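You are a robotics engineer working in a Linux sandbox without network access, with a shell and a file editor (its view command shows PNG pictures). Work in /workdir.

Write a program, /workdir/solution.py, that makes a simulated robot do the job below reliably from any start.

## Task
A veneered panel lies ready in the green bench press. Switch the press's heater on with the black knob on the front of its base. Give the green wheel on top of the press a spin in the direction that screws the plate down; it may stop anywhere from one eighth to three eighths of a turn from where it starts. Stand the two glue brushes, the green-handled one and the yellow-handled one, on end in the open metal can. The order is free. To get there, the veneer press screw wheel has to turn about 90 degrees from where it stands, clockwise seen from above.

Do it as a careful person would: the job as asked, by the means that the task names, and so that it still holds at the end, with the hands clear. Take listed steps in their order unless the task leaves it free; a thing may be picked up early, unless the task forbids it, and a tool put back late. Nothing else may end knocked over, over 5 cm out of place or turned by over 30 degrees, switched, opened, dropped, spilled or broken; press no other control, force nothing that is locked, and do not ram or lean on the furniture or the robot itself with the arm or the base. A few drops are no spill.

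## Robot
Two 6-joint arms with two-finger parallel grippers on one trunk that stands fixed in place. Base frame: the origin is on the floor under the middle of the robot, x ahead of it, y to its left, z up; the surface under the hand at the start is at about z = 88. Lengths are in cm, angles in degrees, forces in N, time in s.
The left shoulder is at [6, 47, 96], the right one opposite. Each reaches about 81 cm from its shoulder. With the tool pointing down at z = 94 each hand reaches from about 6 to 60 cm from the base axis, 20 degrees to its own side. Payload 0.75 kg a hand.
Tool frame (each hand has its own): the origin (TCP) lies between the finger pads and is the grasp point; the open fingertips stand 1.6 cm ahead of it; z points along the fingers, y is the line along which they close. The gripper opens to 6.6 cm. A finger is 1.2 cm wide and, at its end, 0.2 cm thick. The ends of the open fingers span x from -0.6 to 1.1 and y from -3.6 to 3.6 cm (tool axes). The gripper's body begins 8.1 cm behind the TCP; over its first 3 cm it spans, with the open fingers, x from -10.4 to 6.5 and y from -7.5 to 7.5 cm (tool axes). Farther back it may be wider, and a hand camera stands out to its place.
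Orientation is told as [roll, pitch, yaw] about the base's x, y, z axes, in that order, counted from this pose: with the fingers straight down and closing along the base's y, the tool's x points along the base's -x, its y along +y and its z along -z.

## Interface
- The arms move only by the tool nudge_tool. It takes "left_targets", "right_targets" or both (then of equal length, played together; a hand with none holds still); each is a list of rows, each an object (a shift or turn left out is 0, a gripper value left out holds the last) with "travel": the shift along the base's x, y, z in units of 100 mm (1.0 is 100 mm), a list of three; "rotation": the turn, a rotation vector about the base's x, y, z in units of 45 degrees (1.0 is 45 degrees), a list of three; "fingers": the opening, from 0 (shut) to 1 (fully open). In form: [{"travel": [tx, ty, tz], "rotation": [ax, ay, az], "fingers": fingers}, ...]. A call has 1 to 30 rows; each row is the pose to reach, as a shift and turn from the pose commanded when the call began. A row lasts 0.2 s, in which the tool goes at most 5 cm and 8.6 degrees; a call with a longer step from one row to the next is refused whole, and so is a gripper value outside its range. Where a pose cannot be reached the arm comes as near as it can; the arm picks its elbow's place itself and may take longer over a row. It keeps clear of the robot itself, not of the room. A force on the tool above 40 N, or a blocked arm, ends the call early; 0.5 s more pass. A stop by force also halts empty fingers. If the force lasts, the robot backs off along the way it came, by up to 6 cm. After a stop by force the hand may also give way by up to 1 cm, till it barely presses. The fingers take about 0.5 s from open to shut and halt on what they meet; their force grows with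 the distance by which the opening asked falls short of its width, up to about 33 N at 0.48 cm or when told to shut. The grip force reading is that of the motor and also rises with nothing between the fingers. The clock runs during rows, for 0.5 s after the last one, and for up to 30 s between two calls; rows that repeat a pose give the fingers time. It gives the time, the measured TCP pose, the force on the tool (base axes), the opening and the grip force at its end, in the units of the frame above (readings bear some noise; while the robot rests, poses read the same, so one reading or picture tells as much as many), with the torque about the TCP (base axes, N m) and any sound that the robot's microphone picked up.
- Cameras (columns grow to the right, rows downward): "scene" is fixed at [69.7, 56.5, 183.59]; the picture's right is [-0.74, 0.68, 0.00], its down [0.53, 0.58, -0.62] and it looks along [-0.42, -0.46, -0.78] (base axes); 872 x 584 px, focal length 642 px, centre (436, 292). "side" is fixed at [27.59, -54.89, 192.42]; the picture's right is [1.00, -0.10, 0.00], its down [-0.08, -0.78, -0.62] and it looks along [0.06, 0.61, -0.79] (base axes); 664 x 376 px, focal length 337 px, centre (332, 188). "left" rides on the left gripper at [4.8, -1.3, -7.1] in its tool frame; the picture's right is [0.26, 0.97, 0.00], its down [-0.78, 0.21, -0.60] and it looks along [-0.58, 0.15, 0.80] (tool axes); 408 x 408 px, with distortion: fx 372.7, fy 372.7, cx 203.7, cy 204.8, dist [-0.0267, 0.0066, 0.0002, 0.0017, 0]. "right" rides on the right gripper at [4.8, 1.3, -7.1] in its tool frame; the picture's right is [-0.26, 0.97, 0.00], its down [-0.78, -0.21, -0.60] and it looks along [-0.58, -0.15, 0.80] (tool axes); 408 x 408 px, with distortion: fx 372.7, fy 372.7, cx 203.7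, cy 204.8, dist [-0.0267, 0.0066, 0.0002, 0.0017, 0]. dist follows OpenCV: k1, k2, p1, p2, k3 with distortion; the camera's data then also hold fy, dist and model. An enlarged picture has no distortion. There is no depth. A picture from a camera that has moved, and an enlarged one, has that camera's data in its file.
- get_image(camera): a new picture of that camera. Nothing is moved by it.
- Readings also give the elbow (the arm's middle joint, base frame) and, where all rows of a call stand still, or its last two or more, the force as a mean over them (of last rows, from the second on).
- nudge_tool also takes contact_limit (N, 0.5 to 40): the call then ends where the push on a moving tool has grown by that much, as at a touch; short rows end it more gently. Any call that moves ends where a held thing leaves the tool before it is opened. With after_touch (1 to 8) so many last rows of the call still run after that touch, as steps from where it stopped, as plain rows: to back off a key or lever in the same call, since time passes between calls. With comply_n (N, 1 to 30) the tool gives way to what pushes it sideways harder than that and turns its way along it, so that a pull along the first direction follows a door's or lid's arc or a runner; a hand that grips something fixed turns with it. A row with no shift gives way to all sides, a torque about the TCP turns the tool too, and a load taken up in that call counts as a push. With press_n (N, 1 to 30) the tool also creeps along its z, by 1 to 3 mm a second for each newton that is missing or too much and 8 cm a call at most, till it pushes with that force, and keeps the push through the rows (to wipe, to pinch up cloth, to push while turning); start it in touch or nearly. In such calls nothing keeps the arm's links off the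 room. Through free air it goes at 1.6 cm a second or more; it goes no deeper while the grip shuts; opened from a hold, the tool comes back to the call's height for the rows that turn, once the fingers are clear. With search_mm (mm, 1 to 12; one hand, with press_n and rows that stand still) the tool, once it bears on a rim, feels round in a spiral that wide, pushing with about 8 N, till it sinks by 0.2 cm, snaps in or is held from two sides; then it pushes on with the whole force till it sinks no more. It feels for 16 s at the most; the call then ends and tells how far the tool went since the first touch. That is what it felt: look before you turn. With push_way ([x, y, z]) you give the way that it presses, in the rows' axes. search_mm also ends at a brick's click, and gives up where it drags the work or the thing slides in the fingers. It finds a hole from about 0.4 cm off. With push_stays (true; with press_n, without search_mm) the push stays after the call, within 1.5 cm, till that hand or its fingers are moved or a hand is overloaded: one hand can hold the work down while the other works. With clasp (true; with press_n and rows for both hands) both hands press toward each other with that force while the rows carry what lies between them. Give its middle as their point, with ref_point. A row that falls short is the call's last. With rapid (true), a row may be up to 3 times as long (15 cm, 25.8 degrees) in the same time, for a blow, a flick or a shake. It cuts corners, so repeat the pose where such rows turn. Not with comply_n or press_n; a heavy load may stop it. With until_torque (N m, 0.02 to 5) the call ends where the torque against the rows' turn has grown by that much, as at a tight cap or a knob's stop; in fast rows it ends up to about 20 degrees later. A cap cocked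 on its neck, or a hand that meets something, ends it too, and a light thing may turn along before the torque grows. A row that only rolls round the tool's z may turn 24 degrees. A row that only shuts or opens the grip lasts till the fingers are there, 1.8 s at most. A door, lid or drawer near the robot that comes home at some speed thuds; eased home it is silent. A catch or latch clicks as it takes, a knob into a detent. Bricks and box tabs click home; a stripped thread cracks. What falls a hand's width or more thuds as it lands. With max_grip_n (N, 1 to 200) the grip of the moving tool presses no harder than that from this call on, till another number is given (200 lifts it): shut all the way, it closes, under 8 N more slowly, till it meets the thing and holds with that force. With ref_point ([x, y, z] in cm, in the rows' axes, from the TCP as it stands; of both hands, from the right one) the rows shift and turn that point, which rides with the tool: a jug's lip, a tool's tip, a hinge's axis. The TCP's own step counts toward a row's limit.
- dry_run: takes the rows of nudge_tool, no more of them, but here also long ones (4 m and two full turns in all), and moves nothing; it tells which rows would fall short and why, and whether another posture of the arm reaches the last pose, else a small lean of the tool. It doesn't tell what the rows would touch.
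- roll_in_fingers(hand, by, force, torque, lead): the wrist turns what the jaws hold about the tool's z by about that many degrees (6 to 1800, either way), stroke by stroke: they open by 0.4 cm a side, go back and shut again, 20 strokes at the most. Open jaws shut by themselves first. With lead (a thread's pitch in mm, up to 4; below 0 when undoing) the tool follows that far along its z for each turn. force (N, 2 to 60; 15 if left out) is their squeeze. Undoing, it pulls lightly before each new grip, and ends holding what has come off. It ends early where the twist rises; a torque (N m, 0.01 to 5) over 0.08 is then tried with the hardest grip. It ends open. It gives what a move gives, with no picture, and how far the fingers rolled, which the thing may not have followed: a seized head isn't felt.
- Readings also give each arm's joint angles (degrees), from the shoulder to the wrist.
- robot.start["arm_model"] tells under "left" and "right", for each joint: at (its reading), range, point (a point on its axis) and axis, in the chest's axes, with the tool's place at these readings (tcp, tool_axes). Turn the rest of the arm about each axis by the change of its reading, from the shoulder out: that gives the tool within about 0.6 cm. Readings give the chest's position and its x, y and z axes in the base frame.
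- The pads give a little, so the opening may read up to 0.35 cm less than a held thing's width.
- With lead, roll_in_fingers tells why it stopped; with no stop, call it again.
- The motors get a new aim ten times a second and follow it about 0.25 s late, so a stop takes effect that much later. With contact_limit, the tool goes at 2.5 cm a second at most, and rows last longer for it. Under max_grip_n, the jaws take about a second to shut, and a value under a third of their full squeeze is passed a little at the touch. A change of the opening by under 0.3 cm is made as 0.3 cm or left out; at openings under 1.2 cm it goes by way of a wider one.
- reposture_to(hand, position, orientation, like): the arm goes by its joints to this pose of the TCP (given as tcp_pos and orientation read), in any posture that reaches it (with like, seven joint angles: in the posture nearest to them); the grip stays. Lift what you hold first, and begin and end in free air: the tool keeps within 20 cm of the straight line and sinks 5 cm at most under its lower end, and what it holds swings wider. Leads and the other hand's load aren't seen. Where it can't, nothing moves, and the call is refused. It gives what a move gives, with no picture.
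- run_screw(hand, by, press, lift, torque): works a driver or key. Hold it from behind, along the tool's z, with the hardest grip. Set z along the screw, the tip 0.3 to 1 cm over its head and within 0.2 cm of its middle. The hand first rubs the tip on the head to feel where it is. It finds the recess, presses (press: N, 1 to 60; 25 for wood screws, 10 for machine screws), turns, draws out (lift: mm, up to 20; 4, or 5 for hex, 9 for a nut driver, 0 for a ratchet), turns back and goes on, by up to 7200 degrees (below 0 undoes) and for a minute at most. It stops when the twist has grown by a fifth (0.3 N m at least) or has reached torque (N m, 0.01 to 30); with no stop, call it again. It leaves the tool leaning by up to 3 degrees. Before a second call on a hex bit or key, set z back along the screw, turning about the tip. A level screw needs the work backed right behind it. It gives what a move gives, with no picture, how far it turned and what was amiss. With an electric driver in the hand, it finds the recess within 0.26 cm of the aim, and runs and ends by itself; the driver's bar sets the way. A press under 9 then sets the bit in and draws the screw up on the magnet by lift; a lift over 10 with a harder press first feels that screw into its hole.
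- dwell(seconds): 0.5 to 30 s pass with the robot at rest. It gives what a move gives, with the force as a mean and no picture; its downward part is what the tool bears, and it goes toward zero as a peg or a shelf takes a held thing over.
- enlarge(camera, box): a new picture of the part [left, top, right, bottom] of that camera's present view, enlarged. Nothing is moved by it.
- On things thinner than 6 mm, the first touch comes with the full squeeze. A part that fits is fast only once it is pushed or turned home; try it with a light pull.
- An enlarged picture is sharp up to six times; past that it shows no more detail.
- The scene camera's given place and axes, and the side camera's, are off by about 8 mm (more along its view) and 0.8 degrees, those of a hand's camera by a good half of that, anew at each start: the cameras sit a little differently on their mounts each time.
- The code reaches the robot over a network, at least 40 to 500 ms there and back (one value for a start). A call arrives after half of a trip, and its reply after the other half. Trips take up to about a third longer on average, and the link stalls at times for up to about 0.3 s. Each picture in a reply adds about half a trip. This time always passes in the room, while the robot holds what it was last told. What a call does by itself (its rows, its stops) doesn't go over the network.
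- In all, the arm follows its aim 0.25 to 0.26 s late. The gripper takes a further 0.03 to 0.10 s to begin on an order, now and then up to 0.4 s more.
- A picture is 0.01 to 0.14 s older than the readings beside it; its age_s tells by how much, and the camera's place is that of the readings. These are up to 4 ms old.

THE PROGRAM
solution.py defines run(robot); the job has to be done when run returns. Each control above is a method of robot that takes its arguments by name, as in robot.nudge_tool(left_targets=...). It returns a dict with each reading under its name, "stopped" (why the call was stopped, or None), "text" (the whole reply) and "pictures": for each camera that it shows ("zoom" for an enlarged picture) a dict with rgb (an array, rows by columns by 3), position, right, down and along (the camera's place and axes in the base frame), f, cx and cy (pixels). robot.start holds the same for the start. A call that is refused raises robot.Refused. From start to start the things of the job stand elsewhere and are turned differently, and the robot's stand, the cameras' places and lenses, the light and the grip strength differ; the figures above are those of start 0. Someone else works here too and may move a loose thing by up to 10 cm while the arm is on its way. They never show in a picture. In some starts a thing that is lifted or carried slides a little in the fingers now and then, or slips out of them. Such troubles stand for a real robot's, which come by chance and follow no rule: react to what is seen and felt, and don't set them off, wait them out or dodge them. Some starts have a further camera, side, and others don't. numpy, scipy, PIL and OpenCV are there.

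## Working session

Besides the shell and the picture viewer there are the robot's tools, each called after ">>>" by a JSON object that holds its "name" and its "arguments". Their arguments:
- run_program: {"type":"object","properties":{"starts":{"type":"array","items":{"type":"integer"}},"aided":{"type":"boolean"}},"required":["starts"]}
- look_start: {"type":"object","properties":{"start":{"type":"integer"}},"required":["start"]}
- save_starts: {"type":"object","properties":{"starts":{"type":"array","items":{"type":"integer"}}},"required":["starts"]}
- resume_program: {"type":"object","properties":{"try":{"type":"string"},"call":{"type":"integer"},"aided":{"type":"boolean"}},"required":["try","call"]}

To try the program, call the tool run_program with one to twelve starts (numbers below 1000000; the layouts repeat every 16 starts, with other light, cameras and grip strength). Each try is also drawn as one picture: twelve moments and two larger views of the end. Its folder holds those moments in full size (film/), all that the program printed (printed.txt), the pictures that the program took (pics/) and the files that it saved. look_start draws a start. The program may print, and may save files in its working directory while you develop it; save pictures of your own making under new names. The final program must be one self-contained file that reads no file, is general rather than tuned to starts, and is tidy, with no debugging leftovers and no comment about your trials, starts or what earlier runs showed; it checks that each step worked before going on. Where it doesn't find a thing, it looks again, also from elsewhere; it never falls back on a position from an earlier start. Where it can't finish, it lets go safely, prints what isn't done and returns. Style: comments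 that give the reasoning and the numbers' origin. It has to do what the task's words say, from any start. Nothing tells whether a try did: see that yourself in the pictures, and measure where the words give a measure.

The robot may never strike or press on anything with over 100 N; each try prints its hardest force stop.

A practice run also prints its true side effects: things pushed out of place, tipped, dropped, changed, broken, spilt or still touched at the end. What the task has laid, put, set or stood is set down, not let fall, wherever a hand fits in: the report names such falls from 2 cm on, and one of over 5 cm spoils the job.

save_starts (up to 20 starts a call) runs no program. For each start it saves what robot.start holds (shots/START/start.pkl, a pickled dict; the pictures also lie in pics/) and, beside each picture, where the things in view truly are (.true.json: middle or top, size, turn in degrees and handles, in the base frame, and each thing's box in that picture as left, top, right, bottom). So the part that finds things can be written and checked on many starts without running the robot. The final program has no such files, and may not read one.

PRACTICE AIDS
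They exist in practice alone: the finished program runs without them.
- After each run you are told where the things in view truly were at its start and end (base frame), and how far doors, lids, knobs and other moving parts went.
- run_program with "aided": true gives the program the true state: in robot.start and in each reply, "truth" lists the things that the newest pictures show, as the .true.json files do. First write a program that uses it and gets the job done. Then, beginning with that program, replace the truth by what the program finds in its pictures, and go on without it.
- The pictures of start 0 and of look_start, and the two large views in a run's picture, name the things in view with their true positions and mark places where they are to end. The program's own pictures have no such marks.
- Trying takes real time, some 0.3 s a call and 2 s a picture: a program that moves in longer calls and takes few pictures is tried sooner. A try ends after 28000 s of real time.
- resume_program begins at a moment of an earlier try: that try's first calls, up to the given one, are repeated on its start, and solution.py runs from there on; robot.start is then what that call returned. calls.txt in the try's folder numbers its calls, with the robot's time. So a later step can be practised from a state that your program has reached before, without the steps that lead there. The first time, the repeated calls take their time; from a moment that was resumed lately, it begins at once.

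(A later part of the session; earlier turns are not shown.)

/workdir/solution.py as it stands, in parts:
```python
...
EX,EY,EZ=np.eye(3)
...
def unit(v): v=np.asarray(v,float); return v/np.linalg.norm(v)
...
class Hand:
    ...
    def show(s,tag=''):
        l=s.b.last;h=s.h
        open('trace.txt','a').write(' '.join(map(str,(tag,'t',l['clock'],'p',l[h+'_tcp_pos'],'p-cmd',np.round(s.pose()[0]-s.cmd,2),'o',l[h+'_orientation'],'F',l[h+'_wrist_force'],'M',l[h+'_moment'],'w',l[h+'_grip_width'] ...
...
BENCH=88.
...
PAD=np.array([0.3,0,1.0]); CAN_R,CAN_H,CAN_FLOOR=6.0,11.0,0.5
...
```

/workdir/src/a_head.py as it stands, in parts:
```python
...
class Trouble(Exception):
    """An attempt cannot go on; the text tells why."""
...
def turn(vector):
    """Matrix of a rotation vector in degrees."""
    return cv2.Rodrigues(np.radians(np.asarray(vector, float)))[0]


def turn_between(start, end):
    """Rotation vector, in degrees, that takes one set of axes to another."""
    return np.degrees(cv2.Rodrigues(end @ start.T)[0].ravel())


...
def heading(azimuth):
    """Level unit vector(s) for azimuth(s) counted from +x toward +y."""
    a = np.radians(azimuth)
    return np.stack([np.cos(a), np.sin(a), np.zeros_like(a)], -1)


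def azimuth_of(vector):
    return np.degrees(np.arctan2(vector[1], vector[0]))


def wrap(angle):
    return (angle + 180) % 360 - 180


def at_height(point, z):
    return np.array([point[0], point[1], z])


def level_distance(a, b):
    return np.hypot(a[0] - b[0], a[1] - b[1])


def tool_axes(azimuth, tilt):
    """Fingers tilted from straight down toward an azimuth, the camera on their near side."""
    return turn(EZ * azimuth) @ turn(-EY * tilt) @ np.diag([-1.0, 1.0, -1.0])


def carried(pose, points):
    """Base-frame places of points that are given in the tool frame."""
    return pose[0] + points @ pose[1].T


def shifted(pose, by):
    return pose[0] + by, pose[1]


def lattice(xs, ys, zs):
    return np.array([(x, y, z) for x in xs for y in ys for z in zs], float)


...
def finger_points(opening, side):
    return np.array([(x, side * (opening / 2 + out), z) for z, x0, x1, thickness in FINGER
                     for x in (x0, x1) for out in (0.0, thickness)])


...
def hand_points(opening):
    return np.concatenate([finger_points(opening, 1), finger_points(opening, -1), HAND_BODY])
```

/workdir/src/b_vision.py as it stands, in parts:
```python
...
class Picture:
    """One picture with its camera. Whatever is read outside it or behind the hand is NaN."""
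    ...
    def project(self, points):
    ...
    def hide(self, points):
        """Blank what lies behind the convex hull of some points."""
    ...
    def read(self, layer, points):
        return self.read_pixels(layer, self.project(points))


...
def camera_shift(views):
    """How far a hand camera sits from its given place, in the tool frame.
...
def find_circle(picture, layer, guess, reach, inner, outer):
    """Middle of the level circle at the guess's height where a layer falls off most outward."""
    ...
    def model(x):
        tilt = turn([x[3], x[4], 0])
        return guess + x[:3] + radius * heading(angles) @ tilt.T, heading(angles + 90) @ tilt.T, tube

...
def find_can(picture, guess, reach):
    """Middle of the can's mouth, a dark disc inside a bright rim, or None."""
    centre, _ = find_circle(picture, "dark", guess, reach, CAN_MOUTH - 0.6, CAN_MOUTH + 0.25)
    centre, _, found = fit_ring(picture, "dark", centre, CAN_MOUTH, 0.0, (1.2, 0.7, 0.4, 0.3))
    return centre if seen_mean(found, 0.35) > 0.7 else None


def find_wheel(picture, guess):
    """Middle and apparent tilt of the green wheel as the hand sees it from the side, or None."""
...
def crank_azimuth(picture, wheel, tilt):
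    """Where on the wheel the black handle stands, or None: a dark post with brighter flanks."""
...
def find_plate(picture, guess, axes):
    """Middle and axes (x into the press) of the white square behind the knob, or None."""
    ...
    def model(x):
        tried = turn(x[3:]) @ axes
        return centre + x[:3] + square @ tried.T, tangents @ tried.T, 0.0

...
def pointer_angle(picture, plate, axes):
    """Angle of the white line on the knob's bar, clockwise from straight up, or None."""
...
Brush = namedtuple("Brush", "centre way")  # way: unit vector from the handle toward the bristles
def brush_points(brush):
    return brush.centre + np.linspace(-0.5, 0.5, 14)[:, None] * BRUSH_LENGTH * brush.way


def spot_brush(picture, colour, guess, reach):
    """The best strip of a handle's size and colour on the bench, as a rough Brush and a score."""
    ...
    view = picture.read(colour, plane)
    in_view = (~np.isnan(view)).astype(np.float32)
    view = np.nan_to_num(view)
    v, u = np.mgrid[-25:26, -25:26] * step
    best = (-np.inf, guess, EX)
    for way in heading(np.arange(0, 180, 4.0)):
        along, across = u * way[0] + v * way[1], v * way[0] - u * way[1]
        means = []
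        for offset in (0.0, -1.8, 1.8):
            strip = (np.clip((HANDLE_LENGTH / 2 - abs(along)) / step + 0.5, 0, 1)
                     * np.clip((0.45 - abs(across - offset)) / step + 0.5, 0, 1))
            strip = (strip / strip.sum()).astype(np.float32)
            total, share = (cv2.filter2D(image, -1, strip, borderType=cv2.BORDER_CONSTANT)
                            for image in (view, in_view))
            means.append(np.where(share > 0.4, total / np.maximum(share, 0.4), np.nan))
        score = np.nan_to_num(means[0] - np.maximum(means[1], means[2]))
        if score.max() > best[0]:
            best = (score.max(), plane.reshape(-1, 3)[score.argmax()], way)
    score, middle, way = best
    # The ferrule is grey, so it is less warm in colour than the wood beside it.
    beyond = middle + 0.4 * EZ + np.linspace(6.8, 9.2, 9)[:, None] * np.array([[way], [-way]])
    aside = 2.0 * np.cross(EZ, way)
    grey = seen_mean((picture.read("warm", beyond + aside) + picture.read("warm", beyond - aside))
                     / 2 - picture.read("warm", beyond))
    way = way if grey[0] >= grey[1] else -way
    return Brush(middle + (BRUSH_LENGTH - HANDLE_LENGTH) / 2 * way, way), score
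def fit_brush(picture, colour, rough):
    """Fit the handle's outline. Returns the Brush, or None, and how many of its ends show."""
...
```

View /workdir/my/t.png

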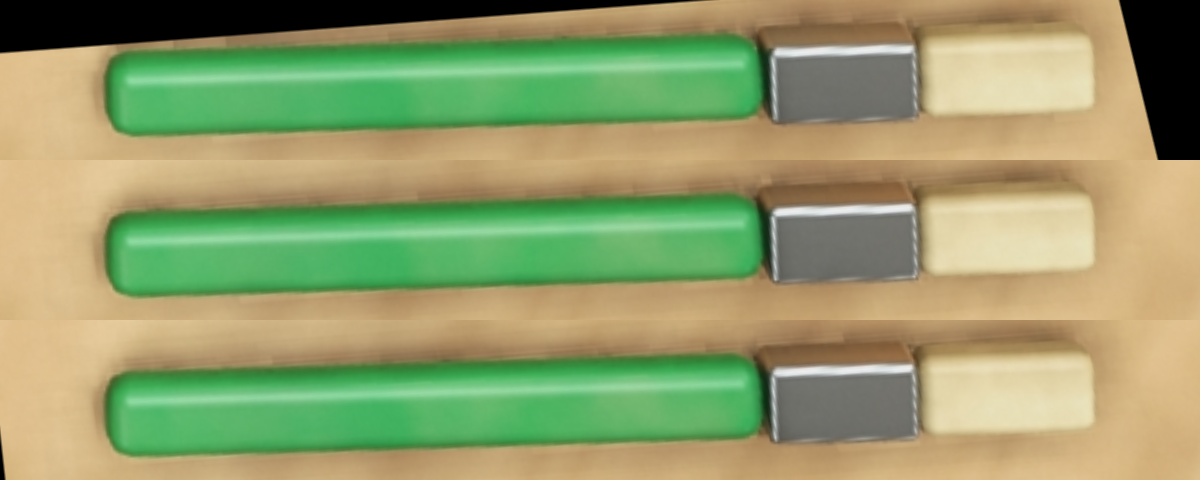

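```bash
cd /workdir/src && python3 - <<'E'
s=open('b_vision.py').read()
s=s.replace("""            means.append(np.where(share > 0.4, total / np.maximum(share, 0.4), np.nan))
        score = np.nan_to_num(means[0] - np.maximum(means[1], means[2]))
""","""            means.append(np.where(share > 0.4, total / np.maximum(share, 0.4), np.nan))
        # Weighted by the share in view, the strip does not slip under a finger or off the picture.
        score = np.nan_to_num(means[2] - np.maximum(means[0], means[1])) * (0.7 + 0.3 * share)
""").replace("for offset in (0.0, -1.8, 1.8):","for offset in (-1.8, 1.8, 0.0):")
open('b_vision.py','w').write(s)
E
cat > c_arm.py <<'E'
# ------------------------------------------------------------------------------ what is where

def gap_to_cylinder(points, axis, radius, bottom, top):
    out = np.hypot(points[:, 0] - axis[0], points[:, 1] - axis[1]) - radius
    over = np.maximum(points[:, 2] - top, bottom - points[:, 2])
    return (np.hypot(np.maximum(out, 0), np.maximum(over, 0))
            + np.minimum(np.maximum(out, over), 0)).min()


def gap_to_box(points, half_x, half_y, top):
    out = np.c_[abs(points[:, :2]) - [half_x, half_y], points[:, 2] - top]
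    return (np.linalg.norm(np.maximum(out, 0), axis=1) + np.minimum(out.max(1), 0)).min()


def gap_to_brush(points, brush):
    along = np.clip((points - brush.centre) @ brush.way, -BRUSH_LENGTH / 2, BRUSH_LENGTH / 2)
    return np.linalg.norm(points - brush.centre - along[:, None] * brush.way, axis=1).min() - 0.9


class Room:
    """The latest known places of the things, and how far points are from them."""

    def __init__(self):
        self.wheel = None
        self.can = None
        self.lying = {}
        self.standing = {}

    def press_gap(self, points):
        if self.wheel is None:
            return np.inf
        local = points - at_height(self.wheel, 0)
        # Base, platen, frame, and the wheel with its handle.
        return min(gap_to_box(local, 15, 19, 96), gap_to_box(local, 13, 15, 105),
                   gap_to_box(local, 3.5, 20.5, 121),
                   gap_to_cylinder(points, self.wheel, 11.2, 120.5, 129))

    def can_gap(self, points):
        if self.can is None:
            return np.inf
        return gap_to_cylinder(points, self.can, CAN_RADIUS, 0, CAN_TOP)

    def standing_gap(self, points):
        return min((gap_to_brush(points, brush) for brush in self.standing.values()),
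                   default=np.inf)

    def gap(self, points):
        return min(self.press_gap(points), self.can_gap(points), self.standing_gap(points))


# -------------------------------------------------------------------------------------- arms

# From robot.start["arm_model"]: lengths of upper arm, forearm and hand, the angle by which the
# upper arm leads its joint's reading, and the ranges of the six joints.
UPPER_ARM, FOREARM, HAND, LEAD = 30.59, 30.0, 20.0, 11.27
JOINT_LOW = np.array([-175, -104, 2, -175, -105, -175.0])
JOINT_HIGH = np.array([175, 70, 178, 175, 126, 175.0])
ROW_SHIFT, ROW_TURN, CALL_ROWS = 3.5, 7.5, 30  # a row may take 5 cm and 8.6 degrees
NOTHING = np.zeros((0, 3))


class Arm:
    """Kinematics, moves and the camera of one arm."""

    def __init__(self, robot, side):
        self.robot, self.side = robot, side
        self.mirror = 1 if side == "right" else -1
        self.shoulder = np.array([6.0, -47.0 * self.mirror, 96.0])
        self.reply = robot.start
        self.home = self.pose
        self.load = NOTHING  # points of what the fingers hold, in the tool frame
        self.finger_views = [(Picture(robot.start["pictures"][side]), self.pose)]
        self.camera_shift = camera_shift(self.finger_views)

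    @property
    def pose(self):
        roll, pitch, yaw = self.reply[self.side + "_orientation"]
        axes = turn(EZ * yaw) @ turn(EY * pitch) @ turn(EX * roll) @ tool_axes(0, 0)
        return np.array(self.reply[self.side + "_tcp_pos"], float), axes

    @property
    def joints(self):
        return np.array(self.reply[self.side + "_joint angles"], float)[[0, 1, 3, 4, 5, 6]]

    @property
    def opening(self):
        return self.reply[self.side + "_grip_width"]

    def pose_at(self, q):
        upper, fore = np.radians([q[1] + LEAD, q[1] + q[2]])
        swing = turn(EZ * q[0] * self.mirror)
        axes = (swing @ turn(EY * (q[1] + q[2])) @ turn(EZ * q[3] * self.mirror)
                @ turn(EY * q[4]) @ turn(EZ * q[5] * self.mirror))
        wrist = swing @ [UPPER_ARM * np.sin(upper) + FOREARM * np.sin(fore), 0,
                         UPPER_ARM * np.cos(upper) + FOREARM * np.cos(fore)]
        return self.shoulder + wrist + HAND * axes[:, 2], axes

    def joints_for(self, pose):
        """Joint angles with the elbow up and the wrist bent as at the start, or None."""
        wrist = pose[0] - HAND * pose[1][:, 2] - self.shoulder
        span = np.linalg.norm(wrist)
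        if not 5 < span < UPPER_ARM + FOREARM:
            return None
        swing = azimuth_of(wrist)
        upper = np.degrees(
            np.arctan2(np.hypot(wrist[0], wrist[1]), wrist[2])
            - np.arccos((UPPER_ARM ** 2 + span ** 2 - FOREARM ** 2) / (2 * UPPER_ARM * span)))
        bend = np.degrees(
            np.arccos((span ** 2 - UPPER_ARM ** 2 - FOREARM ** 2) / (2 * UPPER_ARM * FOREARM)))
        rest = (turn(EZ * swing) @ turn(EY * (upper + bend))).T @ pose[1]
        q = np.array([swing * self.mirror, upper - LEAD, bend + LEAD,
                      self.mirror * azimuth_of(rest[:, 2]),
                      np.degrees(np.arccos(np.clip(rest[2, 2], -1, 1))),
                      self.mirror * azimuth_of([-rest[2, 0], rest[2, 1]])])
        return q if min((q - JOINT_LOW).min(), (JOINT_HIGH - q).min()) > 5 else None

    def strain(self, *poses):
        """How awkward a run of poses is: 0 is easy, infinite is out of reach.

        A stretched elbow turns the joints' friction into large force readings, and a straight
        wrist has to spin round for small moves.
        """
        qs = [self.joints_for(pose) for pose in poses]
        if any(q is None or q[2] < 33 or q[4] < 10 for q in qs):
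            return np.inf
        leap = abs(np.diff(qs, axis=0)).max(initial=0)
        if leap > 90:
            return np.inf
        return leap / 60 + max(max(0, 55 - q[2]) / 10 + max(0, 30 - q[4]) / 10
                               + max(0, q[4] - 112) / 10 + max(0, abs(q[3]) - 140) / 15
                               + max(0, abs(q[5]) - 155) / 10 for q in qs)

    def follow(self, poses, opening=None, rest=0, step=ROW_SHIFT, **options):
        """Go through poses; False if the robot stopped on the way.

        Rows count from the last command, and are given here from the measured pose. So what the
        soft joints fell short by is added to the command.
        """
        path = [self.pose]
        for place, axes in poses:
            last_place, last_axes = path[-1]
            shift, swing = place - last_place, turn_between(last_axes, axes)
            count = int(max(np.linalg.norm(shift) / step, np.linalg.norm(swing) / ROW_TURN)) + 1
            path += [(last_place + shift * k / count, turn(swing * k / count) @ last_axes)
                     for k in range(1, count + 1)]
        path += [path[-1]] * rest
        for first in range(0, len(path) - 1, CALL_ROWS):
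            base_place, base_axes = path[first]
            rows = [{"travel": ((place - base_place) / 10).tolist(),
                     "rotation": (turn_between(base_axes, axes) / 45).tolist()}
                    for place, axes in path[first + 1:first + 1 + CALL_ROWS]]
            if opening is not None:
                rows[0]["fingers"] = opening / FULLY_OPEN
            self.reply = self.robot.nudge_tool(**{self.side + "_targets": rows}, **options)
            if self.reply["stopped"]:
                return False
        return True

    def go(self, *poses, **options):
        """A move through free air, where a stop means trouble."""
        if not self.follow(poses, **options):
            raise Trouble(self.reply["stopped"])

    def settle(self, pose, within):
        for _ in range(3):
            if np.linalg.norm(self.pose[0] - pose[0]) > within:
                self.go(pose, step=1.0, rest=1)

    def set_fingers(self, opening, **options):
        self.follow([self.pose], opening, rest=2, **options)

    def travel(self, pose, room, opening=None):
        """A long move, even in the joints, and bowed out where that would pass too near things."""
        start, end = self.joints, self.joints_for(pose)
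        if end is None:
            raise Trouble("out of reach")
        hull = np.concatenate([hand_points(FULLY_OPEN), self.load])

        def joint_path(bow, count):
            t = np.linspace(0, 1, count)[:, None]
            return start + t * (end - start) + 4 * t * (1 - t) * bow

        def gap(q):
            if min((q - JOINT_LOW).min(), (JOINT_HIGH - q).min(), q[2] - 25, q[4] - 5) < 0:
                return -np.inf
            points = carried(self.pose_at(q), hull)
            return min(room.gap(points), points[:, 2].min() - BENCH - 8)  # over the bench's clutter

        wanted = min(4.0, gap(start), gap(end)) - 0.5
        bows = np.random.default_rng(0).normal(size=(150, 6)) * [15, 15, 15, 25, 15, 25]
        best = (-np.inf, np.zeros(6))
        for bow in bows * np.linspace(0, 1.2, len(bows))[:, None]:
            least = min(gap(q) for q in joint_path(bow, 25)[1:-1])
            best = max(best, (least, bow), key=lambda entry: entry[0])
            if least >= wanted:
                break
        poses = [self.pose]
        for between in map(self.pose_at, joint_path(best[1], 300)):
            if (np.linalg.norm(between[0] - poses[-1][0]) > 0.85 * ROW_SHIFT
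                    or np.linalg.norm(turn_between(poses[-1][1], between[1])) > 0.85 * ROW_TURN):
                poses.append(between)
        self.go(*poses[1:], pose, opening=opening)

    def look(self):
        """A picture of the hand's camera, with its true place and with the hand blanked."""
        data = self.robot.get_image(camera=self.side)["pictures"][self.side]
        if len(self.finger_views) < 3 and self.opening > FULLY_OPEN - 0.1:
            self.finger_views.append((Picture(data), self.pose))
            self.camera_shift = camera_shift(self.finger_views)
        picture = Picture(data, self.pose[1] @ self.camera_shift)
        for points in (finger_points(self.opening, 1), finger_points(self.opening, -1), self.load):
            if len(points):
                picture.hide(carried(self.pose, points))
        return picture

    def view_pose(self, target, room, distance=37.0, swing=0.0):
        """A pose from which the camera sees a place from above, between the open fingertips."""
        camera = np.array([4.8, 1.3 * self.mirror, -7.1])
        sight = unit(PAD - camera)
        options = []
        for tilt in range(0, 61, 10):
            axes = tool_axes(azimuth_of(target - self.shoulder) + swing, tilt)
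            for nearer in (0.0, 4.0, 8.0):
                pose = target - axes @ (camera + (distance - nearer) * sight), axes
                points = carried(pose, hand_points(FULLY_OPEN))
                if min(room.gap(points), points[:, 2].min() - BENCH - 8) > 4:
                    options.append((self.strain(pose) + tilt / 15 + nearer / 4, pose))
        cost, pose = min(options, key=lambda entry: entry[0], default=(np.inf, None))
        return pose if cost < np.inf else None


E
cat > d_job.py <<'E'
# ------------------------------------------------------------------------- the fixed cameras

def fixed_pictures(robot):
    names = [name for name in ("scene", "side") if name in robot.start["pictures"]]
    return [Picture(robot.get_image(camera=name)["pictures"][name]) for name in names]


def agreed(findings):
    """Mean of the best-scoring place and of those that agree with it, or None."""
    if not findings:
        return None
    best = max(findings, key=lambda entry: entry[1])[0]
    return np.mean([place for place, _ in findings if level_distance(place, best) < 7], 0)


def spot_things(pictures, room):
    """Rough places of wheel and can, searched for all over the bench within reach."""
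    if room.wheel is None:
        wheels = [find_circle(picture, "green", np.array([55.0, 5.0, WHEEL_Z]), 38,
                              RIM_RADIUS + 0.2, RIM_RADIUS + 1.7) for picture in pictures]
        room.wheel = agreed([entry for entry in wheels if entry[1] > 0.3])
    cans = [find_circle(picture, "dark", np.array([48.0, -5.0, CAN_TOP]), 36,
                        CAN_MOUTH - 0.5, CAN_MOUTH + 0.2) for picture in pictures]
    can = agreed([entry for entry in cans if entry[1] > 0.55])
    room.can = room.can if can is None else can


# --------------------------------------------------------------------------------- the wheel

def see_wheel(arm, room):
    """Look at the wheel from before it. Returns the handle's azimuth and updates room.wheel."""
    for aside, back in ((0, 25), (0, 27), (6, 27), (-6, 27), (0, 32)):
        guess = room.wheel
        axes = tool_axes(-20, 57)
        pose = guess + heading(-20) * -back + heading(70) * aside + 7 * EZ, axes
        if arm.strain(pose) == np.inf:
            continue
        arm.travel(pose, room, FULLY_OPEN)
        picture = arm.look()
        seen = find_wheel(picture, guess)
        if seen is None:
            continue
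        centre, tilt = seen
        # The wheel is level, so its apparent tilt is the hand's error: take it out about the TCP.
        room.wheel = arm.pose[0] + tilt.T @ (centre - arm.pose[0])
        crank = crank_azimuth(picture, centre, tilt)
        if crank is not None and np.linalg.norm(room.wheel - guess) < 3:
            return crank
    raise Trouble("the wheel and its handle are not seen")


def crank_pose(room, azimuth, dip, yaw):
    """The handle between the pads, 4 cm over the rim; the tool dips a little below level."""
    axes = tool_axes(yaw, 90 - dip)
    return room.wheel + CRANK_RADIUS * heading(azimuth) + 4 * EZ - axes @ [0.3, 0, 0.3], axes


def crank_stroke(arm, room, start, by):
    """Take the handle lightly, so that it can turn in the fingers, and lead it clockwise."""
    options = []
    for dip in (20, 15, 10, 5):
        for yaw in (-20, -10, -30):
            arc = [crank_pose(room, start - turned, dip, yaw) for turned in np.arange(0, by + 1, 3.1)]
            while len(arc) > 4 and arm.strain(*arc) == np.inf:
                arc.pop()  # the end of the arc may be out of reach
            strain = arm.strain(*arc) + abs(yaw + 20) / 10
            options.append((strain + (by - 3.1 * len(arc)) / 5, dip, yaw, arc))
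    cost, dip, yaw, arc = min(options, key=lambda entry: entry[0])
    if cost == np.inf:
        raise Trouble("the wheel's handle is out of reach")
    back = -heading(yaw)
    arm.go(shifted(crank_pose(room, start, dip + 8, yaw), 7 * back + 1.5 * EZ), opening=FULLY_OPEN)
    if arm.follow([shifted(arc[0], 0.4 * EZ)], step=1.5):  # reaching out, the arm sags by that
        arm.set_fingers(0, max_grip_n=10)
        if 1.0 < arm.opening < 2.5:
            arm.follow(arc[1:])
        arm.set_fingers(FULLY_OPEN, max_grip_n=200)
    place, axes = arm.pose
    arm.follow([(place + 8 * back + 1.5 * EZ, tool_axes(yaw, 82 - dip))])


def turn_wheel(arm, room):
    first = crank = see_wheel(arm, room)
    for _ in range(4):
        crank_stroke(arm, room, crank, 90 - wrap(first - crank))
        crank = see_wheel(arm, room)
        if wrap(first - crank) > 65:
            break
    # The task allows 45 to 135 degrees; 8 are left for the error of the two measurements.
    if not 53 < wrap(first - crank) < 127:
        raise Trouble(f"the wheel has turned by {wrap(first - crank):.0f} degrees")


# ---------------------------------------------------------------------------------- the knob

def knob_pose(plate, axes, angle, back=0.0, up=0.0):
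    """The pads on the sides of the knob's bar, when its pointer stands at that angle.

    The fingers come steeply from above, which keeps the hand's body off the bench, and the
    whole hand swings about the knob's axis.
    """
    tool = axes @ turn(EX * angle) @ tool_axes(0, 40)
    return plate - (KNOB_FRONT - 0.6 + back) * axes[:, 0] + up * EZ - tool @ (PAD - 0.1 * EZ), tool


def see_knob(arm, plate, axes):
    picture = arm.look()
    seen = find_plate(picture, plate, axes)
    if seen is None:
        raise Trouble("the knob's plate is not seen")
    return seen[0], seen[1], pointer_angle(picture, *seen)


def approach_knob(arm, room):
    """Find the plate from afar, from several places if need be."""
    expected = at_height(room.wheel, WHEEL_Z) + KNOB_FROM_WHEEL
    for aside, back, up in ((0, 8, 5), (0, 12, 8), (6, 11, 7), (-6, 11, 7), (12, 11, 7), (-12, 11, 7)):
        guess = expected + aside * EY
        arm.travel(knob_pose(guess, np.eye(3), 0, back, up), room, FULLY_OPEN)
        seen = find_plate(arm.look(), guess, np.eye(3))
        if seen is not None:
            return seen
    raise Trouble("the heater's knob is not seen")


def twist_knob(arm, plate, axes, start):
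    """Grip the bar at its present angle and turn it to its stop."""
    # The hand's error changes by over a centimetre as it swings, so the plate's place is taken
    # at three angles, and the turn follows a parabola through these.
    angles, places = (KNOB_ON, 0.0, -KNOB_ON), []
    for angle in angles:
        arm.go(knob_pose(plate, axes, angle, 3.5, 1.2))
        plate, axes, _ = see_knob(arm, plate, axes)
        places.append(plate)
    parabola = np.polyfit(angles, places, 2)

    def drift(angle):
        return np.array([angle ** 2 - start ** 2, angle - start, 0]) @ parabola

    plate = plate - drift(-KNOB_ON)
    arm.go(knob_pose(plate, axes, start, 3.5, 1.2), knob_pose(plate, axes, start, 1.5, 0.3), opening=4.6)
    plate, axes, _ = see_knob(arm, plate, axes)
    for _ in range(4):
        arm.follow([knob_pose(plate, axes, start)], step=0.7, rest=1)
        plate, axes, _ = see_knob(arm, plate, axes)
        if np.linalg.norm(arm.pose[0] - knob_pose(plate, axes, start)[0]) < 0.3:
            break
    arm.set_fingers(0)
    if 0.5 < arm.opening < 1.5:  # the bar is 1 cm thick
        arm.follow([knob_pose(plate + drift(angle), axes, angle)
                    for angle in np.linspace(start, KNOB_ON + 1, 30)[1:]], rest=1)
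    arm.set_fingers(3.3)
    place, tool = arm.pose
    arm.follow([(place - 3.5 * axes[:, 0] + 1.2 * EZ, tool)])
    return plate + drift(0.0), axes


def switch_heater(arm, room):
    plate, axes = approach_knob(arm, room)
    for attempt in range(5):
        arm.go(knob_pose(plate, axes, 0, 4.5, 2), opening=FULLY_OPEN)
        plate, axes, pointer = see_knob(arm, plate, axes)
        if pointer is None:
            raise Trouble("the knob's pointer is not seen")
        if pointer > KNOB_ON - 8:
            arm.go(knob_pose(plate, axes, 0, 10, 10))
            return
        if attempt < 4:
            plate, axes = twist_knob(arm, plate, axes, max(pointer, -KNOB_ON))
    raise Trouble("the knob does not stay on")


E
cat > e_brush.py <<'E'
# ------------------------------------------------------------------ planning a brush's move

# A brush is gripped `length` from the end that will be its foot: sign is +1 where that is the
# bristles. The fingers tilt toward the foot, so that they point a little down, not up, once the
# brush is upright; they may also lean sideways, away from something near. The hand comes in
# along the brush, `slope` cm for each cm down, so that the camera sees all of it.
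Grip = namedtuple("Grip", "sign length tilt lean slope")
Placing = namedtuple("Placing", "cost look hover down brush")
GRASP_OPENING = 5.0
LOOK_HEIGHTS = (15.0, 7.0, 2.5)


def grasp_pose(brush, grip, height=0.0):
    """The pose that grips a lying brush, or the one that much higher on the way to it."""
    foot = grip.sign * unit(at_height(brush.way, 0))
    leaning = turn(foot * grip.lean)
    axes = leaning @ tool_axes(azimuth_of(foot), grip.tilt)
    point = brush.centre + grip.sign * brush.way * (BRUSH_LENGTH / 2 - grip.length)
    back = grip.slope * max(0.0, height - LOOK_HEIGHTS[-1])
    return point - axes @ PAD + height * leaning[:, 2] - back * foot, axes


def foot_way(grip):
    """Direction from the pads to the held brush's foot, in the tool frame."""
    return turn(EY * grip.tilt) @ -EX


def held_points(grip):
    along = np.linspace(grip.length - BRUSH_LENGTH, grip.length, 10)[:, None] * foot_way(grip)
    return (PAD + along[:, None] + lattice((-0.6, 0.6), (-0.9, 0.9), (-0.4, 0.4))).reshape(-1, 3)


def plan_placing(arm, room, grip):
    """The easiest way to stand a brush that is held so, or None.

    Its foot goes 1.8 cm off the middle of the floor and it leans 10 degrees that way. Let go,
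    it sinks a few degrees more onto the rim, and leaves the can's other side free.
    """
    hull = hand_points(GRASP_OPENING)
    options = []
    for swing in (-75, -60, -45, -32, -20, -10, 10, 20, 32, 45, 60, 75):
        azimuth = azimuth_of(room.can - arm.shoulder) + swing
        upright = tool_axes(azimuth, 90 - grip.tilt) @ turn(EZ * 180)  # the camera on top
        for side, extra in ((90, 0), (-90, 0), (45, 0.3), (-45, 0.3), (0, 0.6), (135, 1), (-135, 1)):
            outward = heading(azimuth + side)
            axes = turn(np.cross(EZ, outward) * 10) @ upright
            up = -axes @ foot_way(grip)
            foot = at_height(room.can, CAN_FLOOR) + 1.8 * outward
            down = foot + grip.length * up - axes @ PAD, axes
            hover = shifted(down, (CAN_TOP + 3 - CAN_FLOOR) * EZ - 1.3 * outward)
            look = shifted(hover, -15 * heading(azimuth))
            strain = arm.strain(look, hover, down)
            if strain == np.inf:
                continue
            low, high = carried(down, hull), carried(hover, hull)
            gap = min(room.can_gap(low), low[:, 2].min() - BENCH - 4,
                      room.press_gap(np.concatenate([low, high])) - 2)
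            if gap < 0.7:
                continue
            brush = Brush(foot + BRUSH_LENGTH / 2 * up, -grip.sign * up)
            line = brush_points(brush)
            swept = np.concatenate([low, low - 6 * axes[:, 2], line, line + (hover[0] - down[0]) / 2]
                                   + [line + hover[0] - down[0] + share * (look[0] - hover[0])
                                      for share in np.linspace(0, 1, 6)])
            cost = (strain + extra + 1.5 * max(0, 2.5 - gap)
                    + 2 * max(0, 2.5 - room.standing_gap(swept)))
            options.append(Placing(cost, look, hover, down, brush))
    return min(options, key=lambda placing: placing.cost, default=None)


def grip_options(arm, room, brush, others):
    """All grips that the arm reaches and that keep the hand off the things nearby, with costs."""
    fingers = len(hand_points(GRASP_OPENING)) - len(HAND_BODY)
    # At 14.5 cm the pads lie on the handle or on the ferrule, and stay 4 cm over the can's rim.
    lengths = ((1, 14.5, 0), (-1, 14.5, 0), (1, 16.8, 0.8), (1, 12.5, 1.5), (-1, 12.3, 1.5))
    tilts = ((30, 0), (20, 0.3), (38, 0.6), (10, 0.8), (0, 1.5), (-10, 2.5))
    for sign, length, length_cost in lengths:
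        for tilt, tilt_cost in tilts:
            full_slope = np.tan(np.radians(tilt + 7)) + 0.35
            for lean in (0, 10, -10, 20, -20, 28, -28):
                for share, slope_cost in ((1, 0), (0.5, 0.7), (0, 1.5)):
                    grip = Grip(sign, length, tilt, lean, share * full_slope)
                    way_in = [grasp_pose(brush, grip, height) for height in LOOK_HEIGHTS + (0,)]
                    strain = arm.strain(*way_in)
                    if strain == np.inf:
                        continue
                    way_in += [grasp_pose(brush, grip, height) for height in (11, 4.7)]
                    points = np.array([carried(pose, hand_points(GRASP_OPENING)) for pose in way_in])
                    body_gap = points[:, fingers:, 2].min() - BENCH - 1.5
                    points = points.reshape(-1, 3)
                    gap = min([room.gap(points), room.press_gap(points) - 1.5, body_gap]
                              + [gap_to_brush(points, other) + 1.5 for other in others])
                    if gap > 0.3:
                        yield (strain + length_cost + tilt_cost + slope_cost + (lean / 12) ** 2
                               + 2 * max(0, 3 - gap)), grip


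def plan_grip(arm, room, colour):
    """The grip that is easiest for taking the brush and standing it together, or None."""
    others = [brush for name, brush in room.lying.items() if name != colour]
    placings, best = {}, (np.inf, None)
    for cost, grip in sorted(grip_options(arm, room, room.lying[colour], others)):
        if cost >= best[0]:
            break
        key = grip.length, grip.tilt
        if key not in placings:
            placings[key] = plan_placing(arm, room, grip)
        if placings[key] is not None and cost + placings[key].cost < best[0]:
            best = cost + placings[key].cost, grip
    return best[1]


# ------------------------------------------------------------------------------- the brushes

def survey_brush(arm, room, colour, guess):
    """Look at a place from above until a whole handle of that colour is seen there, or give up."""
    for swing in (0, 0, 30, -30):
        pose = arm.view_pose(at_height(guess, BRUSH_Z), room, swing=swing)
        if pose is None:
            return False
        arm.travel(pose, room, FULLY_OPEN)
        picture = arm.look()
        rough, score = spot_brush(picture, colour, at_height(guess, BRUSH_Z), 20)
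        if score < 0.2:
            return False
        brush, ends = fit_brush(picture, colour, rough)
        if brush is not None and ends == 2 and level_distance(brush.centre, guess) < 12:
            room.lying[colour] = brush
            # Taken from the same picture, the can and the other brush share the brush's error.
            can = find_can(picture, at_height(room.can, CAN_TOP), 12)
            room.can = room.can if can is None else can
            for other in set(HANDLE_HALF) - {colour} - set(room.standing):
                rough, score = spot_brush(picture, other, at_height(guess, BRUSH_Z), 20)
                if score > 0.25:
                    room.lying[other] = rough
            return True
        guess = rough.centre
    return False


def find_brush(arm, room, colour):
    """Try where the brush was, then where the fixed cameras suggest, then the whole bench."""
    if colour in room.lying and survey_brush(arm, room, colour, room.lying[colour].centre):
        return
    room.lying.pop(colour, None)
    arm.travel(arm.home, room, FULLY_OPEN)
    pictures = fixed_pictures(arm.robot)
    spot_things(pictures, room)
    hints = [spot_brush(picture, colour, np.array([48.0, -18.0, BRUSH_Z]), 32) for picture in pictures]
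    guesses = [rough.centre for rough, score in sorted(hints, key=lambda hint: -hint[1]) if score > 0.2]
    guesses += [arm.shoulder + reach * heading(arm.mirror * azimuth)
                for reach, azimuths in ((42, (35, 5, 65)), (60, (60, 35, 10))) for azimuth in azimuths]
    if not any(survey_brush(arm, room, colour, guess) for guess in guesses):
        raise Trouble("it is not seen on the bench")


def feel_down(arm, depth):
    """Lower the hand until it meets something; False if it has gone `depth` without."""
    lowest = arm.pose[0][2] - depth
    for _ in range(4):
        place, axes = arm.pose
        arm.follow([(at_height(place, lowest), axes)], step=0.35, contact_limit=6)
        if not arm.reply["stopped"]:
            return False
        return True
    return True


def pick_brush(arm, room, colour, grip):
    """Come down on the brush, looking at three heights, and lift it. False if that failed."""
    brush = room.lying[colour]
    arm.travel(grasp_pose(brush, grip, LOOK_HEIGHTS[0]), room, FULLY_OPEN)
    for height, doubt in zip(LOOK_HEIGHTS, (7.0, 3.5, 2.5)):
        if height < LOOK_HEIGHTS[0]:
            arm.go(grasp_pose(brush, grip, height), opening=GRASP_OPENING, step=2.0)
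        picture = arm.look()
        rough = brush
        if height == LOOK_HEIGHTS[0]:
            rough = spot_brush(picture, colour, at_height(brush.centre, BRUSH_Z), 8)[0]
            if rough.way @ brush.way < 0:
                rough = Brush(rough.centre - (BRUSH_LENGTH - HANDLE_LENGTH) * rough.way, -rough.way)
        seen, ends = fit_brush(picture, colour, rough)
        if (seen is None or not ends or level_distance(seen.centre, brush.centre) > doubt
                or seen.way @ brush.way < np.cos(np.radians(15))):
            arm.go(grasp_pose(brush, grip, LOOK_HEIGHTS[0]))
            return False
        brush = seen
    arm.settle(grasp_pose(brush, grip, 2.0), 0.4)
    feel_down(arm, 4.0)
    arm.set_fingers(0)
    if not holds(arm):
        arm.set_fingers(GRASP_OPENING)
        arm.go(*(grasp_pose(brush, grip, height) for height in LOOK_HEIGHTS[::-1]))
        return False
    arm.load = held_points(grip)
    arm.follow([grasp_pose(brush, grip, height) for height in LOOK_HEIGHTS[::-1]], step=2.0)
    return holds(arm)


def holds(arm):
    return 0.6 < arm.opening < 2.4  # handles and ferrules are 1.4 to 1.8 cm wide


def stand_brush(arm, room, colour, grip):
    for _ in range(4):
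        placing = plan_placing(arm, room, grip)
        arm.travel(placing.look, room)
        can = find_can(arm.look(), at_height(room.can, CAN_TOP), 12)
        if can is None:
            continue
        shift = at_height(can - room.can, 0)
        room.can = can
        if np.linalg.norm(shift) > 4:
            continue
        hover, down = shifted(placing.hover, shift), shifted(placing.down, shift)
        arm.go(hover)
        arm.go(shifted(down, 3 * EZ), step=1.2)
        feel_down(arm, 6.0)
        arm.set_fingers(2.6)
        arm.set_fingers(GRASP_OPENING)
        arm.load = NOTHING
        place, axes = arm.pose
        arm.go((place - 7 * axes[:, 2], axes), shifted(placing.look, shift))
        arm.set_fingers(FULLY_OPEN)
        arm.look()
        room.standing[colour] = Brush(placing.brush.centre + shift, placing.brush.way)
        room.lying.pop(colour)
        return


def move_brush(arm, room, colour):
    for _ in range(4):
        find_brush(arm, room, colour)
        grip = plan_grip(arm, room, colour)
        if pick_brush(arm, room, colour, grip):
            stand_brush(arm, room, colour, grip)
            return
        arm.load = NOTHING


def run(robot):
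    left, right, room = Arm(robot, "left"), Arm(robot, "right"), Room()
    pictures = fixed_pictures(robot)
    spot_things(pictures, room)
    if "w" in PARTS: turn_wheel(left, room)
    if "k" in PARTS: switch_heater(left, room)
    left.travel(left.home, room)
    if "b" in PARTS:
      for colour in HANDLE_HALF:
        move_brush(right, room, colour)
    right.travel(right.home, room)
E
cat > z_dev.py <<'E'


# ---- development harness
import pickle, traceback, time
np.set_printoptions(precision=2, suppress=True, linewidth=250)
def note(*a):
    open('trace.txt', 'a').write(' '.join(x if isinstance(x, str) else ('%.2f' % x if isinstance(x, float) else str(x)) for x in a).replace('array', '').replace('  ', ' ') + '\n')
DEV = {'n': 0, 'log': [], 'draw': 0, 'truth': {}}
class Proxy:
    def __init__(s, r):
        s.r = r; s.start = r.start; s.Refused = r.Refused; s.keep(r.start)
    def keep(s, rep):
        for t in rep.get('truth') or []: DEV['truth'][t['name']] = t
    def get_image(s, camera):
        DEV['n'] += 1; rep = s.r.get_image(camera=camera); s.keep(rep)
        B = [(t['name'][0], t['centre'], t.get('yaw'), t.get('tilt')) for t in rep.get('truth') or [] if 'brush' in t['name'] or t['name'] == 'boiler can']
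        note('#%d' % DEV['n'], 'pic', camera, str(B).replace(', ', ' ') if B and B != DEV.get('B') else ''); DEV['B'] = B
        return rep
    def nudge_tool(s, **kw):
        DEV['n'] += 1; rep = s.r.nudge_tool(**kw); h = 'left' if 'left_targets' in kw else 'right'
        fr = [f.name for f in traceback.extract_stack()[:-1] if f.name not in ('follow', 'go')][-1]
        o = {k: v for k, v in kw.items() if 'targets' not in k}
        heard = [x for x in rep['text'].split('\n') if x.startswith('heard')]
        note('#%d' % DEV['n'], fr, h[0], 't%.0f' % rep['clock'], 'n%d' % len(kw[h + '_targets']), 'p', np.array(rep[h + '_tcp_pos']), 'F', np.array(rep[h + '_wrist_force']).round().astype(int), 'w', rep[h + '_grip_width'],
             'q', np.array(rep[h + '_joint angles'])[[0, 1, 3, 4, 5, 6]].round().astype(int), str(o or ''), ('STOP ' + rep['stopped'][:110]) if rep['stopped'] else '', *heard)
        return rep
    def __getattr__(s, k):
        def f(**kw):
            DEV['n'] += 1; note('#%d' % DEV['n'], k); return getattr(s.r, k)(**kw)
        return f
def wrap_log(name, show=lambda a, r: r):
    f = globals()[name]
    def g(*a, **k):
        r = f(*a, **k); note('   ', name, *[x for x in a if isinstance(x, str)], '->', str(show(a, r)).replace('\n', '')); return r
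    globals()[name] = g
_fit = fit_outline
def fit_outline(picture, layer, model, spread, reaches, least):
    x, found = _fit(picture, layer, model, spread, reaches, least)
    P, T, r = model(x); P = P + np.reshape(r, (-1, 1)) * unit(np.cross(P - picture.eye, T))
    im = picture.__dict__.setdefault('im', np.array(picture.data['rgb'])[:, :, ::-1].copy())
    for u, f in zip(picture.project(P), found):
        if not np.isnan(u[0]) and abs(u).max() < 2000: cv2.circle(im, tuple((u * 16).astype(int).tolist()), 20, (255, 255, 0) if np.isnan(f) else (255, 0, 255) if f else (0, 0, 255), -1, cv2.LINE_AA, 4)
    cv2.imwrite('fit%03d.jpg' % DEV['n'], im); DEV['fit'] = '| x %s on %d/%d' % (x[3:], np.nansum(found), (~np.isnan(found)).sum()); return x, found
_look = Arm.look
def look(s):
    p = _look(s); DEV['log'].append(dict(n=DEV['n'], data=p.data, side=s.side, pose=s.pose, w=s.opening, shift=s.camera_shift, load=s.load, truth=dict(DEV['truth']), q=s.joints,
                                         by=[f.name for f in traceback.extract_stack()[:-1]][-1])); return p
Arm.look = look
wf = lambda a, r: str(r) + DEV.get('fit', '')
wrap_log('camera_shift'); wrap_log('find_can', wf); wrap_log('fit_brush', wf); wrap_log('spot_brush', lambda a, r: (r[0].centre, round(azimuth_of(r[0].way)), round(float(r[1]), 2)))
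wrap_log('find_wheel', lambda a, r: wf(a, r and r[0])); wrap_log('find_plate', lambda a, r: wf(a, r and (r[0], turn_between(np.eye(3), r[1]))))
wrap_log('crank_azimuth'); wrap_log('pointer_angle'); wrap_log('plan_grip'); wrap_log('spot_things', lambda a, r: (a[1].wheel, a[1].can))
for _n in ('see_standing', 'can_has_moved', 'held_droop'):
    if _n in globals(): wrap_log(_n)
_run = run
def run(robot):
    try: _run(Proxy(robot))
    except Exception: note(traceback.format_exc()); print(traceback.format_exc().splitlines()[-1])
    finally: pickle.dump(DEV['log'], open('log.pkl', 'wb'))
E
cd .. && cat > mk.sh <<'E'
#!/bin/bash
cd /workdir; cat src/[a-y]_*.py > final.py
if [ "$1" = final ]; then cp final.py solution.py; else cat final.py src/z_dev.py > solution.py; echo "PARTS='${1:-wkb}'" >> solution.py; fi
python3 -m py_compile solution.py && wc -l solution.py
E
chmod +x mk.sh; ./mk.sh wkb
cat > t7.py <<'E'
import pickle,json,glob,time,sys
exec(open('final.py').read()); np.set_printoptions(precision=1,suppress=True,linewidth=200)
def load(s):
    d=pickle.load(open(f'shots/{s}/start.pkl','rb')); T={}
    for f in glob.glob(f'shots/{s}/pics/*.true.json'):
        for t in json.load(open(f))['things']: T[t['name']]=t
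    return d,T
def setup(s):
    d,T=load(s)
    class R: start=d
    room=Room(); room.wheel=at_height(T['veneer press screw wheel']['pivot'],WHEEL_Z); room.can=at_height(T['boiler can']['centre'],CAN_TOP)
    for c,n in (('green','glue brush'),('yellow','hide glue brush')): room.lying[c]=Brush(np.array(T[n]['centre']),-heading(T[n]['yaw']))
    return R,room,T
if __name__=='__main__':
  for s in range(16):
    R,room,T=setup(s); arm=Arm(R,'right'); t=time.time(); r2=Room()
    spot_things([Picture(R.start['pictures'][c]) for c in ('scene','side')],r2); o='%2d %s %s %.1fs'%(s,(r2.wheel-room.wheel)[:2],(r2.can-room.can)[:2],time.time()-t)
    for c in ('green','yellow'):
        t=time.time(); g=plan_grip(arm,room,c)
        if g is None: o+=' NONE'; continue
        p=plan_placing(arm,room,g); room.standing[c]=p.brush; vp=arm.view_pose(room.lying.pop(c).centre,room)
        o+=' | %d %.1f t%d l%d s%.1f place %.1f view %s %.1fs'%(*g,p.cost,vp[0],time.time()-t)
    print(o)
E
python3 t7.py
```

```text
1139 solution.py
 0 [0.1 0.1] [-0.   0.7] 0.5s | -1 14.5 t30 l0 s1.1 place 0.4 view [ 23.  -19.3 113.6] 0.4s | -1 14.5 t30 l0 s1.1 place 0.4 view [ 22.9 -31.2 113.6] 0.4s
 1 [0.6 0.3] [1.  0.2] 0.4s | -1 14.5 t30 l0 s1.1 place 0.5 view [ 34.1 -22.8 113.6] 0.3s | 1 14.5 t30 l0 s1.1 place 0.8 view [ 39.4 -31.1 113.6] 0.4s
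 2 [1.2 1.2] [0.4 0. ] 0.5s | 1 16.8 t20 l20 s0.9 place 0.5 view [ 36.8 -20.5 113.6] 0.4s | 1 14.5 t30 l0 s1.1 place 0.7 view [ 39.8 -28.5 113.6] 0.4s
 3 [-0.  0.] [0.3 0.1] 0.4s | -1 14.5 t30 l0 s1.1 place 0.4 view [ 23.7 -27.8 113.6] 0.4s | -1 14.5 t30 l0 s1.1 place 0.4 view [ 32.3 -30.5 113.6] 0.4s
 4 [0.5 0.2] [-0.1 -0.1] 0.4s | 1 14.5 t10 l-10 s0.0 place 0.7 view [ 32.6 -23.4 113.6] 0.5s | 1 16.8 t30 l0 s1.1 place 0.4 view [ 26.  -28.6 113.6] 0.5s
 5 [ 0.1 -0. ] [0.2 0.2] 0.5s | -1 14.5 t30 l10 s1.1 place 0.4 view [ 32.7 -20.4 113.6] 0.4s | 1 14.5 t30 l0 s1.1 place 0.6 view [ 38.8 -32.5 113.6] 0.4s
 6 [-0.1 -1.6] [-0.3 -1.5] 0.4s | -1 14.5 t38 l0 s1.3 place 0.4 view [ 37.2 -26.5 113.6] 0.4s | 1 14.5 t30 l0 s1.1 place 0.4 view [ 28.4 -34.  113.6] 0.5s
 7 [-1.3  2. ] [-2.   0.6] 0.4s | -1 14.5 t30 l0 s1.1 place 0.4 view [ 38.7 -24.1 111. ] 0.3s | 1 14.5 t30 l0 s1.1 place 0.5 view [ 45.3 -28.9 113.6] 0.4s
 8 [ 0.1 -0.9] [ 0.2 -0.9] 0.5s | 1 16.8 t30 l10 s1.1 place 0.4 view [ 34.9 -27.3 113.6] 0.4s | 1 14.5 t20 l-10 s0.9 place 0.4 view [ 45.  -35.6 113.6] 0.3s
 9 [-0.5  0.4] [-0.9  0.5] 0.4s | 1 14.5 t20 l-10 s0.9 place 0.4 view [ 39.2 -20.6 111. ] 0.3s | 1 14.5 t30 l0 s1.1 place 0.4 view [ 31.6 -33.5 113.6] 0.4s
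10 [-0.6  0.4] [-0.8  0.1] 0.5s | 1 14.5 t30 l0 s1.1 place 0.4 view [ 31.9 -21.8 113.6] 0.4s | -1 14.5 t30 l0 s1.1 place 0.5 view [ 31.4 -31.8 113.6] 0.4s
11 [ 0.9 -0.8] [ 0.9 -0.9] 0.4s | -1 14.5 t30 l0 s1.1 place 0.5 view [ 22.9 -21.7 113.6] 0.4s | 1 14.5 t20 l0 s0.9 place 0.6 view [ 41.3 -24.7 111. ] 0.4s
12 [-0.5  0.3] [-0.6  0.9] 0.5s | 1 14.5 t20 l-10 s0.9 place 0.3 view [ 41.8 -31.5 113.6] 0.4s | 1 16.8 t30 l0 s1.1 place 0.4 view [ 28.6 -28.5 113.6] 0.5s
13 [ 0.3 -0.7] [ 0.4 -0.9] 0.4s | 1 14.5 t30 l0 s1.1 place 0.4 view [ 31.2 -23.4 113.6] 0.4s | 1 14.5 t20 l-10 s0.4 place 0.4 view [ 46.9 -36.1 113.6] 0.4s
14 [-0.   0.6] [-0.5  0.9] 0.5s | -1 14.5 t30 l0 s1.1 place 0.4 view [ 21.3 -26.7 113.6] 0.4s | 1 14.5 t30 l0 s1.1 place 0.5 view [ 33.4 -28.9 113.6] 0.4s
15 [-0.7 -0.3] [-0.9 -0.9] 0.4s | 1 14.5 t30 l0 s1.1 place 0.3 view [ 19.6 -29.3 113.6] 0.5s | -1 14.5 t20 l0 s0.9 place 0.4 view [ 23.9 -35.2 113.6] 0.5s
```

>>> {"name": "run_program", "arguments": {"starts": [0,9], "aided": true}}

```text
start 0: the program ran to its end; ended at 4 s after 4 calls; force stops 0; side effects: none; picture: runs/012_start0/film.png
truly, at the start (base frame, cm): veneer press heater switch middle [46.8, 36.0, 91.6], turned to -0.0 degrees (shut 0.0, open 90.0); veneer press screw wheel middle [62.7, 23.0, 122.3], turned to 0.0 degrees (shut 0.0, open 1800.0); glue brush middle [33.9, -11.6, 88.6], turned 105.0 degrees; boiler can middle [45.0, -8.0, 93.5], turned 0.0 degrees; hide glue brush middle [35.7, -27.2, 88.6], turned 7.0 degrees; glue rag middle [35.3, -44.7, 88.3], its own corners [[26.9, -52.5, 88.4], [42.6, -53.0, 88.3], [43.4, -37.3, 88.3], [27.7, -36.8, 88.4]], 100% lying open; brad tacker trigger middle [60.8, -67.0, 104.3], slid to -0.0 (shut 0.0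, open 0.4); veneer press platen middle [63.0, 23.0, 103.2], slid to 0.0 (shut 0.0, open 4.0); brad tacker safety nose middle [57.6, -67.0, 89.1], slid to -0.0 (shut 0.0, open 0.4); tack cloth middle [36.2, 73.3, 80.3], its own corners [[28.6, 63.9, 80.4], [45.2, 65.7, 80.4], [43.6, 82.3, 80.3], [27.0, 80.5, 80.4]], 100% lying open
truly, at the end (base frame, cm): veneer press heater switch middle [46.8, 36.0, 91.6], turned to -0.0 degrees (shut 0.0, open 90.0); veneer press screw wheel middle [62.7, 23.0, 122.3], turned to 0.0 degrees (shut 0.0, open 1800.0); glue brush middle [33.9, -11.6, 88.6], turned 105.0 degrees; boiler can middle [45.0, -8.0, 93.5], turned 0.0 degrees; hide glue brush middle [35.7, -27.2, 88.6], turned 7.0 degrees; glue rag middle [35.3, -44.7, 88.3], its own corners [[26.9, -52.5, 88.4], [42.6, -53.0, 88.3], [43.4, -37.3, 88.3], [27.7, -36.8, 88.4]], 100% lying open; veneer press platen middle [63.0, 23.0, 103.2], slid to 0.0 (shut 0.0, open 4.0); brad tacker trigger middle [60.8, -67.0, 104.3], slid to -0.0 (shut 0.0, open 0.4); brad tacker safety nose middle [57.6, -67.0, 89.1], slid to -0.0 (shut 0.0, open 0.4)
truly, parts that move: veneer press heater switch turns from 0 (shut) to 90 (open) degrees: -0 at the start, -0 to -0 on the way, -0 at the end; veneer press screw wheel turns from 0 (shut) to 1800 (open) degrees: 0 at the start, 0 to 0 on the way, 0 at the end; brad tacker trigger slides from 0 (shut) to 4 (open) mm: -0 at the start, -0 to -0 on the way, -0 at the end; veneer press platen slides from 0 (shut) to 40 (open) mm: 0 at the start, 0 to 0 on the way, 0 at the end; brad tacker safety nose slides from 0 (shut) to 4 (open) mm: -0 at the start, -0 to -0 on the way, -0 at the end
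<run_path>.Trouble: the wheel's handle is out of reach

start 9: the program ran to its end; ended at 11 s after 12 calls; force stops 0; side effects: none; picture: runs/012_start9/film.png
truly, at the start (base frame, cm): veneer press heater switch middle [56.8, 36.0, 91.6], turned to -0.0 degrees (shut 0.0, open 90.0); veneer press screw wheel middle [72.7, 23.0, 122.3], turned to 0.0 degrees (shut 0.0, open 1800.0); glue brush middle [55.5, -14.4, 88.6], turned -85.0 degrees; boiler can middle [41.1, -9.3, 93.5], turned -1.0 degrees; hide glue brush middle [45.0, -32.6, 88.6], turned 177.0 degrees; glue rag middle [45.3, -44.7, 88.3], its own corners [[36.9, -52.5, 88.4], [52.6, -53.0, 88.3], [53.4, -37.3, 88.3], [37.7, -36.8, 88.4]], 100% lying open
truly, at the end (base frame, cm): veneer press heater switch middle [56.8, 36.0, 91.6], turned to -0.0 degrees (shut 0.0, open 90.0); veneer press screw wheel middle [72.7, 23.0, 122.3], turned to 0.0 degrees (shut 0.0, open 1800.0); glue brush middle [55.5, -14.4, 88.6], turned -85.0 degrees; boiler can middle [41.1, -9.3, 93.5], turned -1.0 degrees; hide glue brush middle [45.0, -32.6, 88.6], turned 177.0 degrees; glue rag middle [45.3, -44.7, 88.3], its own corners [[36.9, -52.5, 88.4], [52.6, -53.0, 88.3], [53.4, -37.3, 88.3], [37.7, -36.8, 88.4]], 100% lying open
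truly, parts that move: veneer press heater switch turns from 0 (shut) to 90 (open) degrees: -0 at the start, -0 to -0 on the way, -0 at the end; veneer press screw wheel turns from 0 (shut) to 1800 (open) degrees: 0 at the start, 0 to 0 on the way, 0 at the end; veneer press platen slides from 0 (shut) to 40 (open) mm: 0 at the start, 0 to 0 on the way, 0 at the end
<run_path>.Trouble: the wheel and its handle are not seen
```

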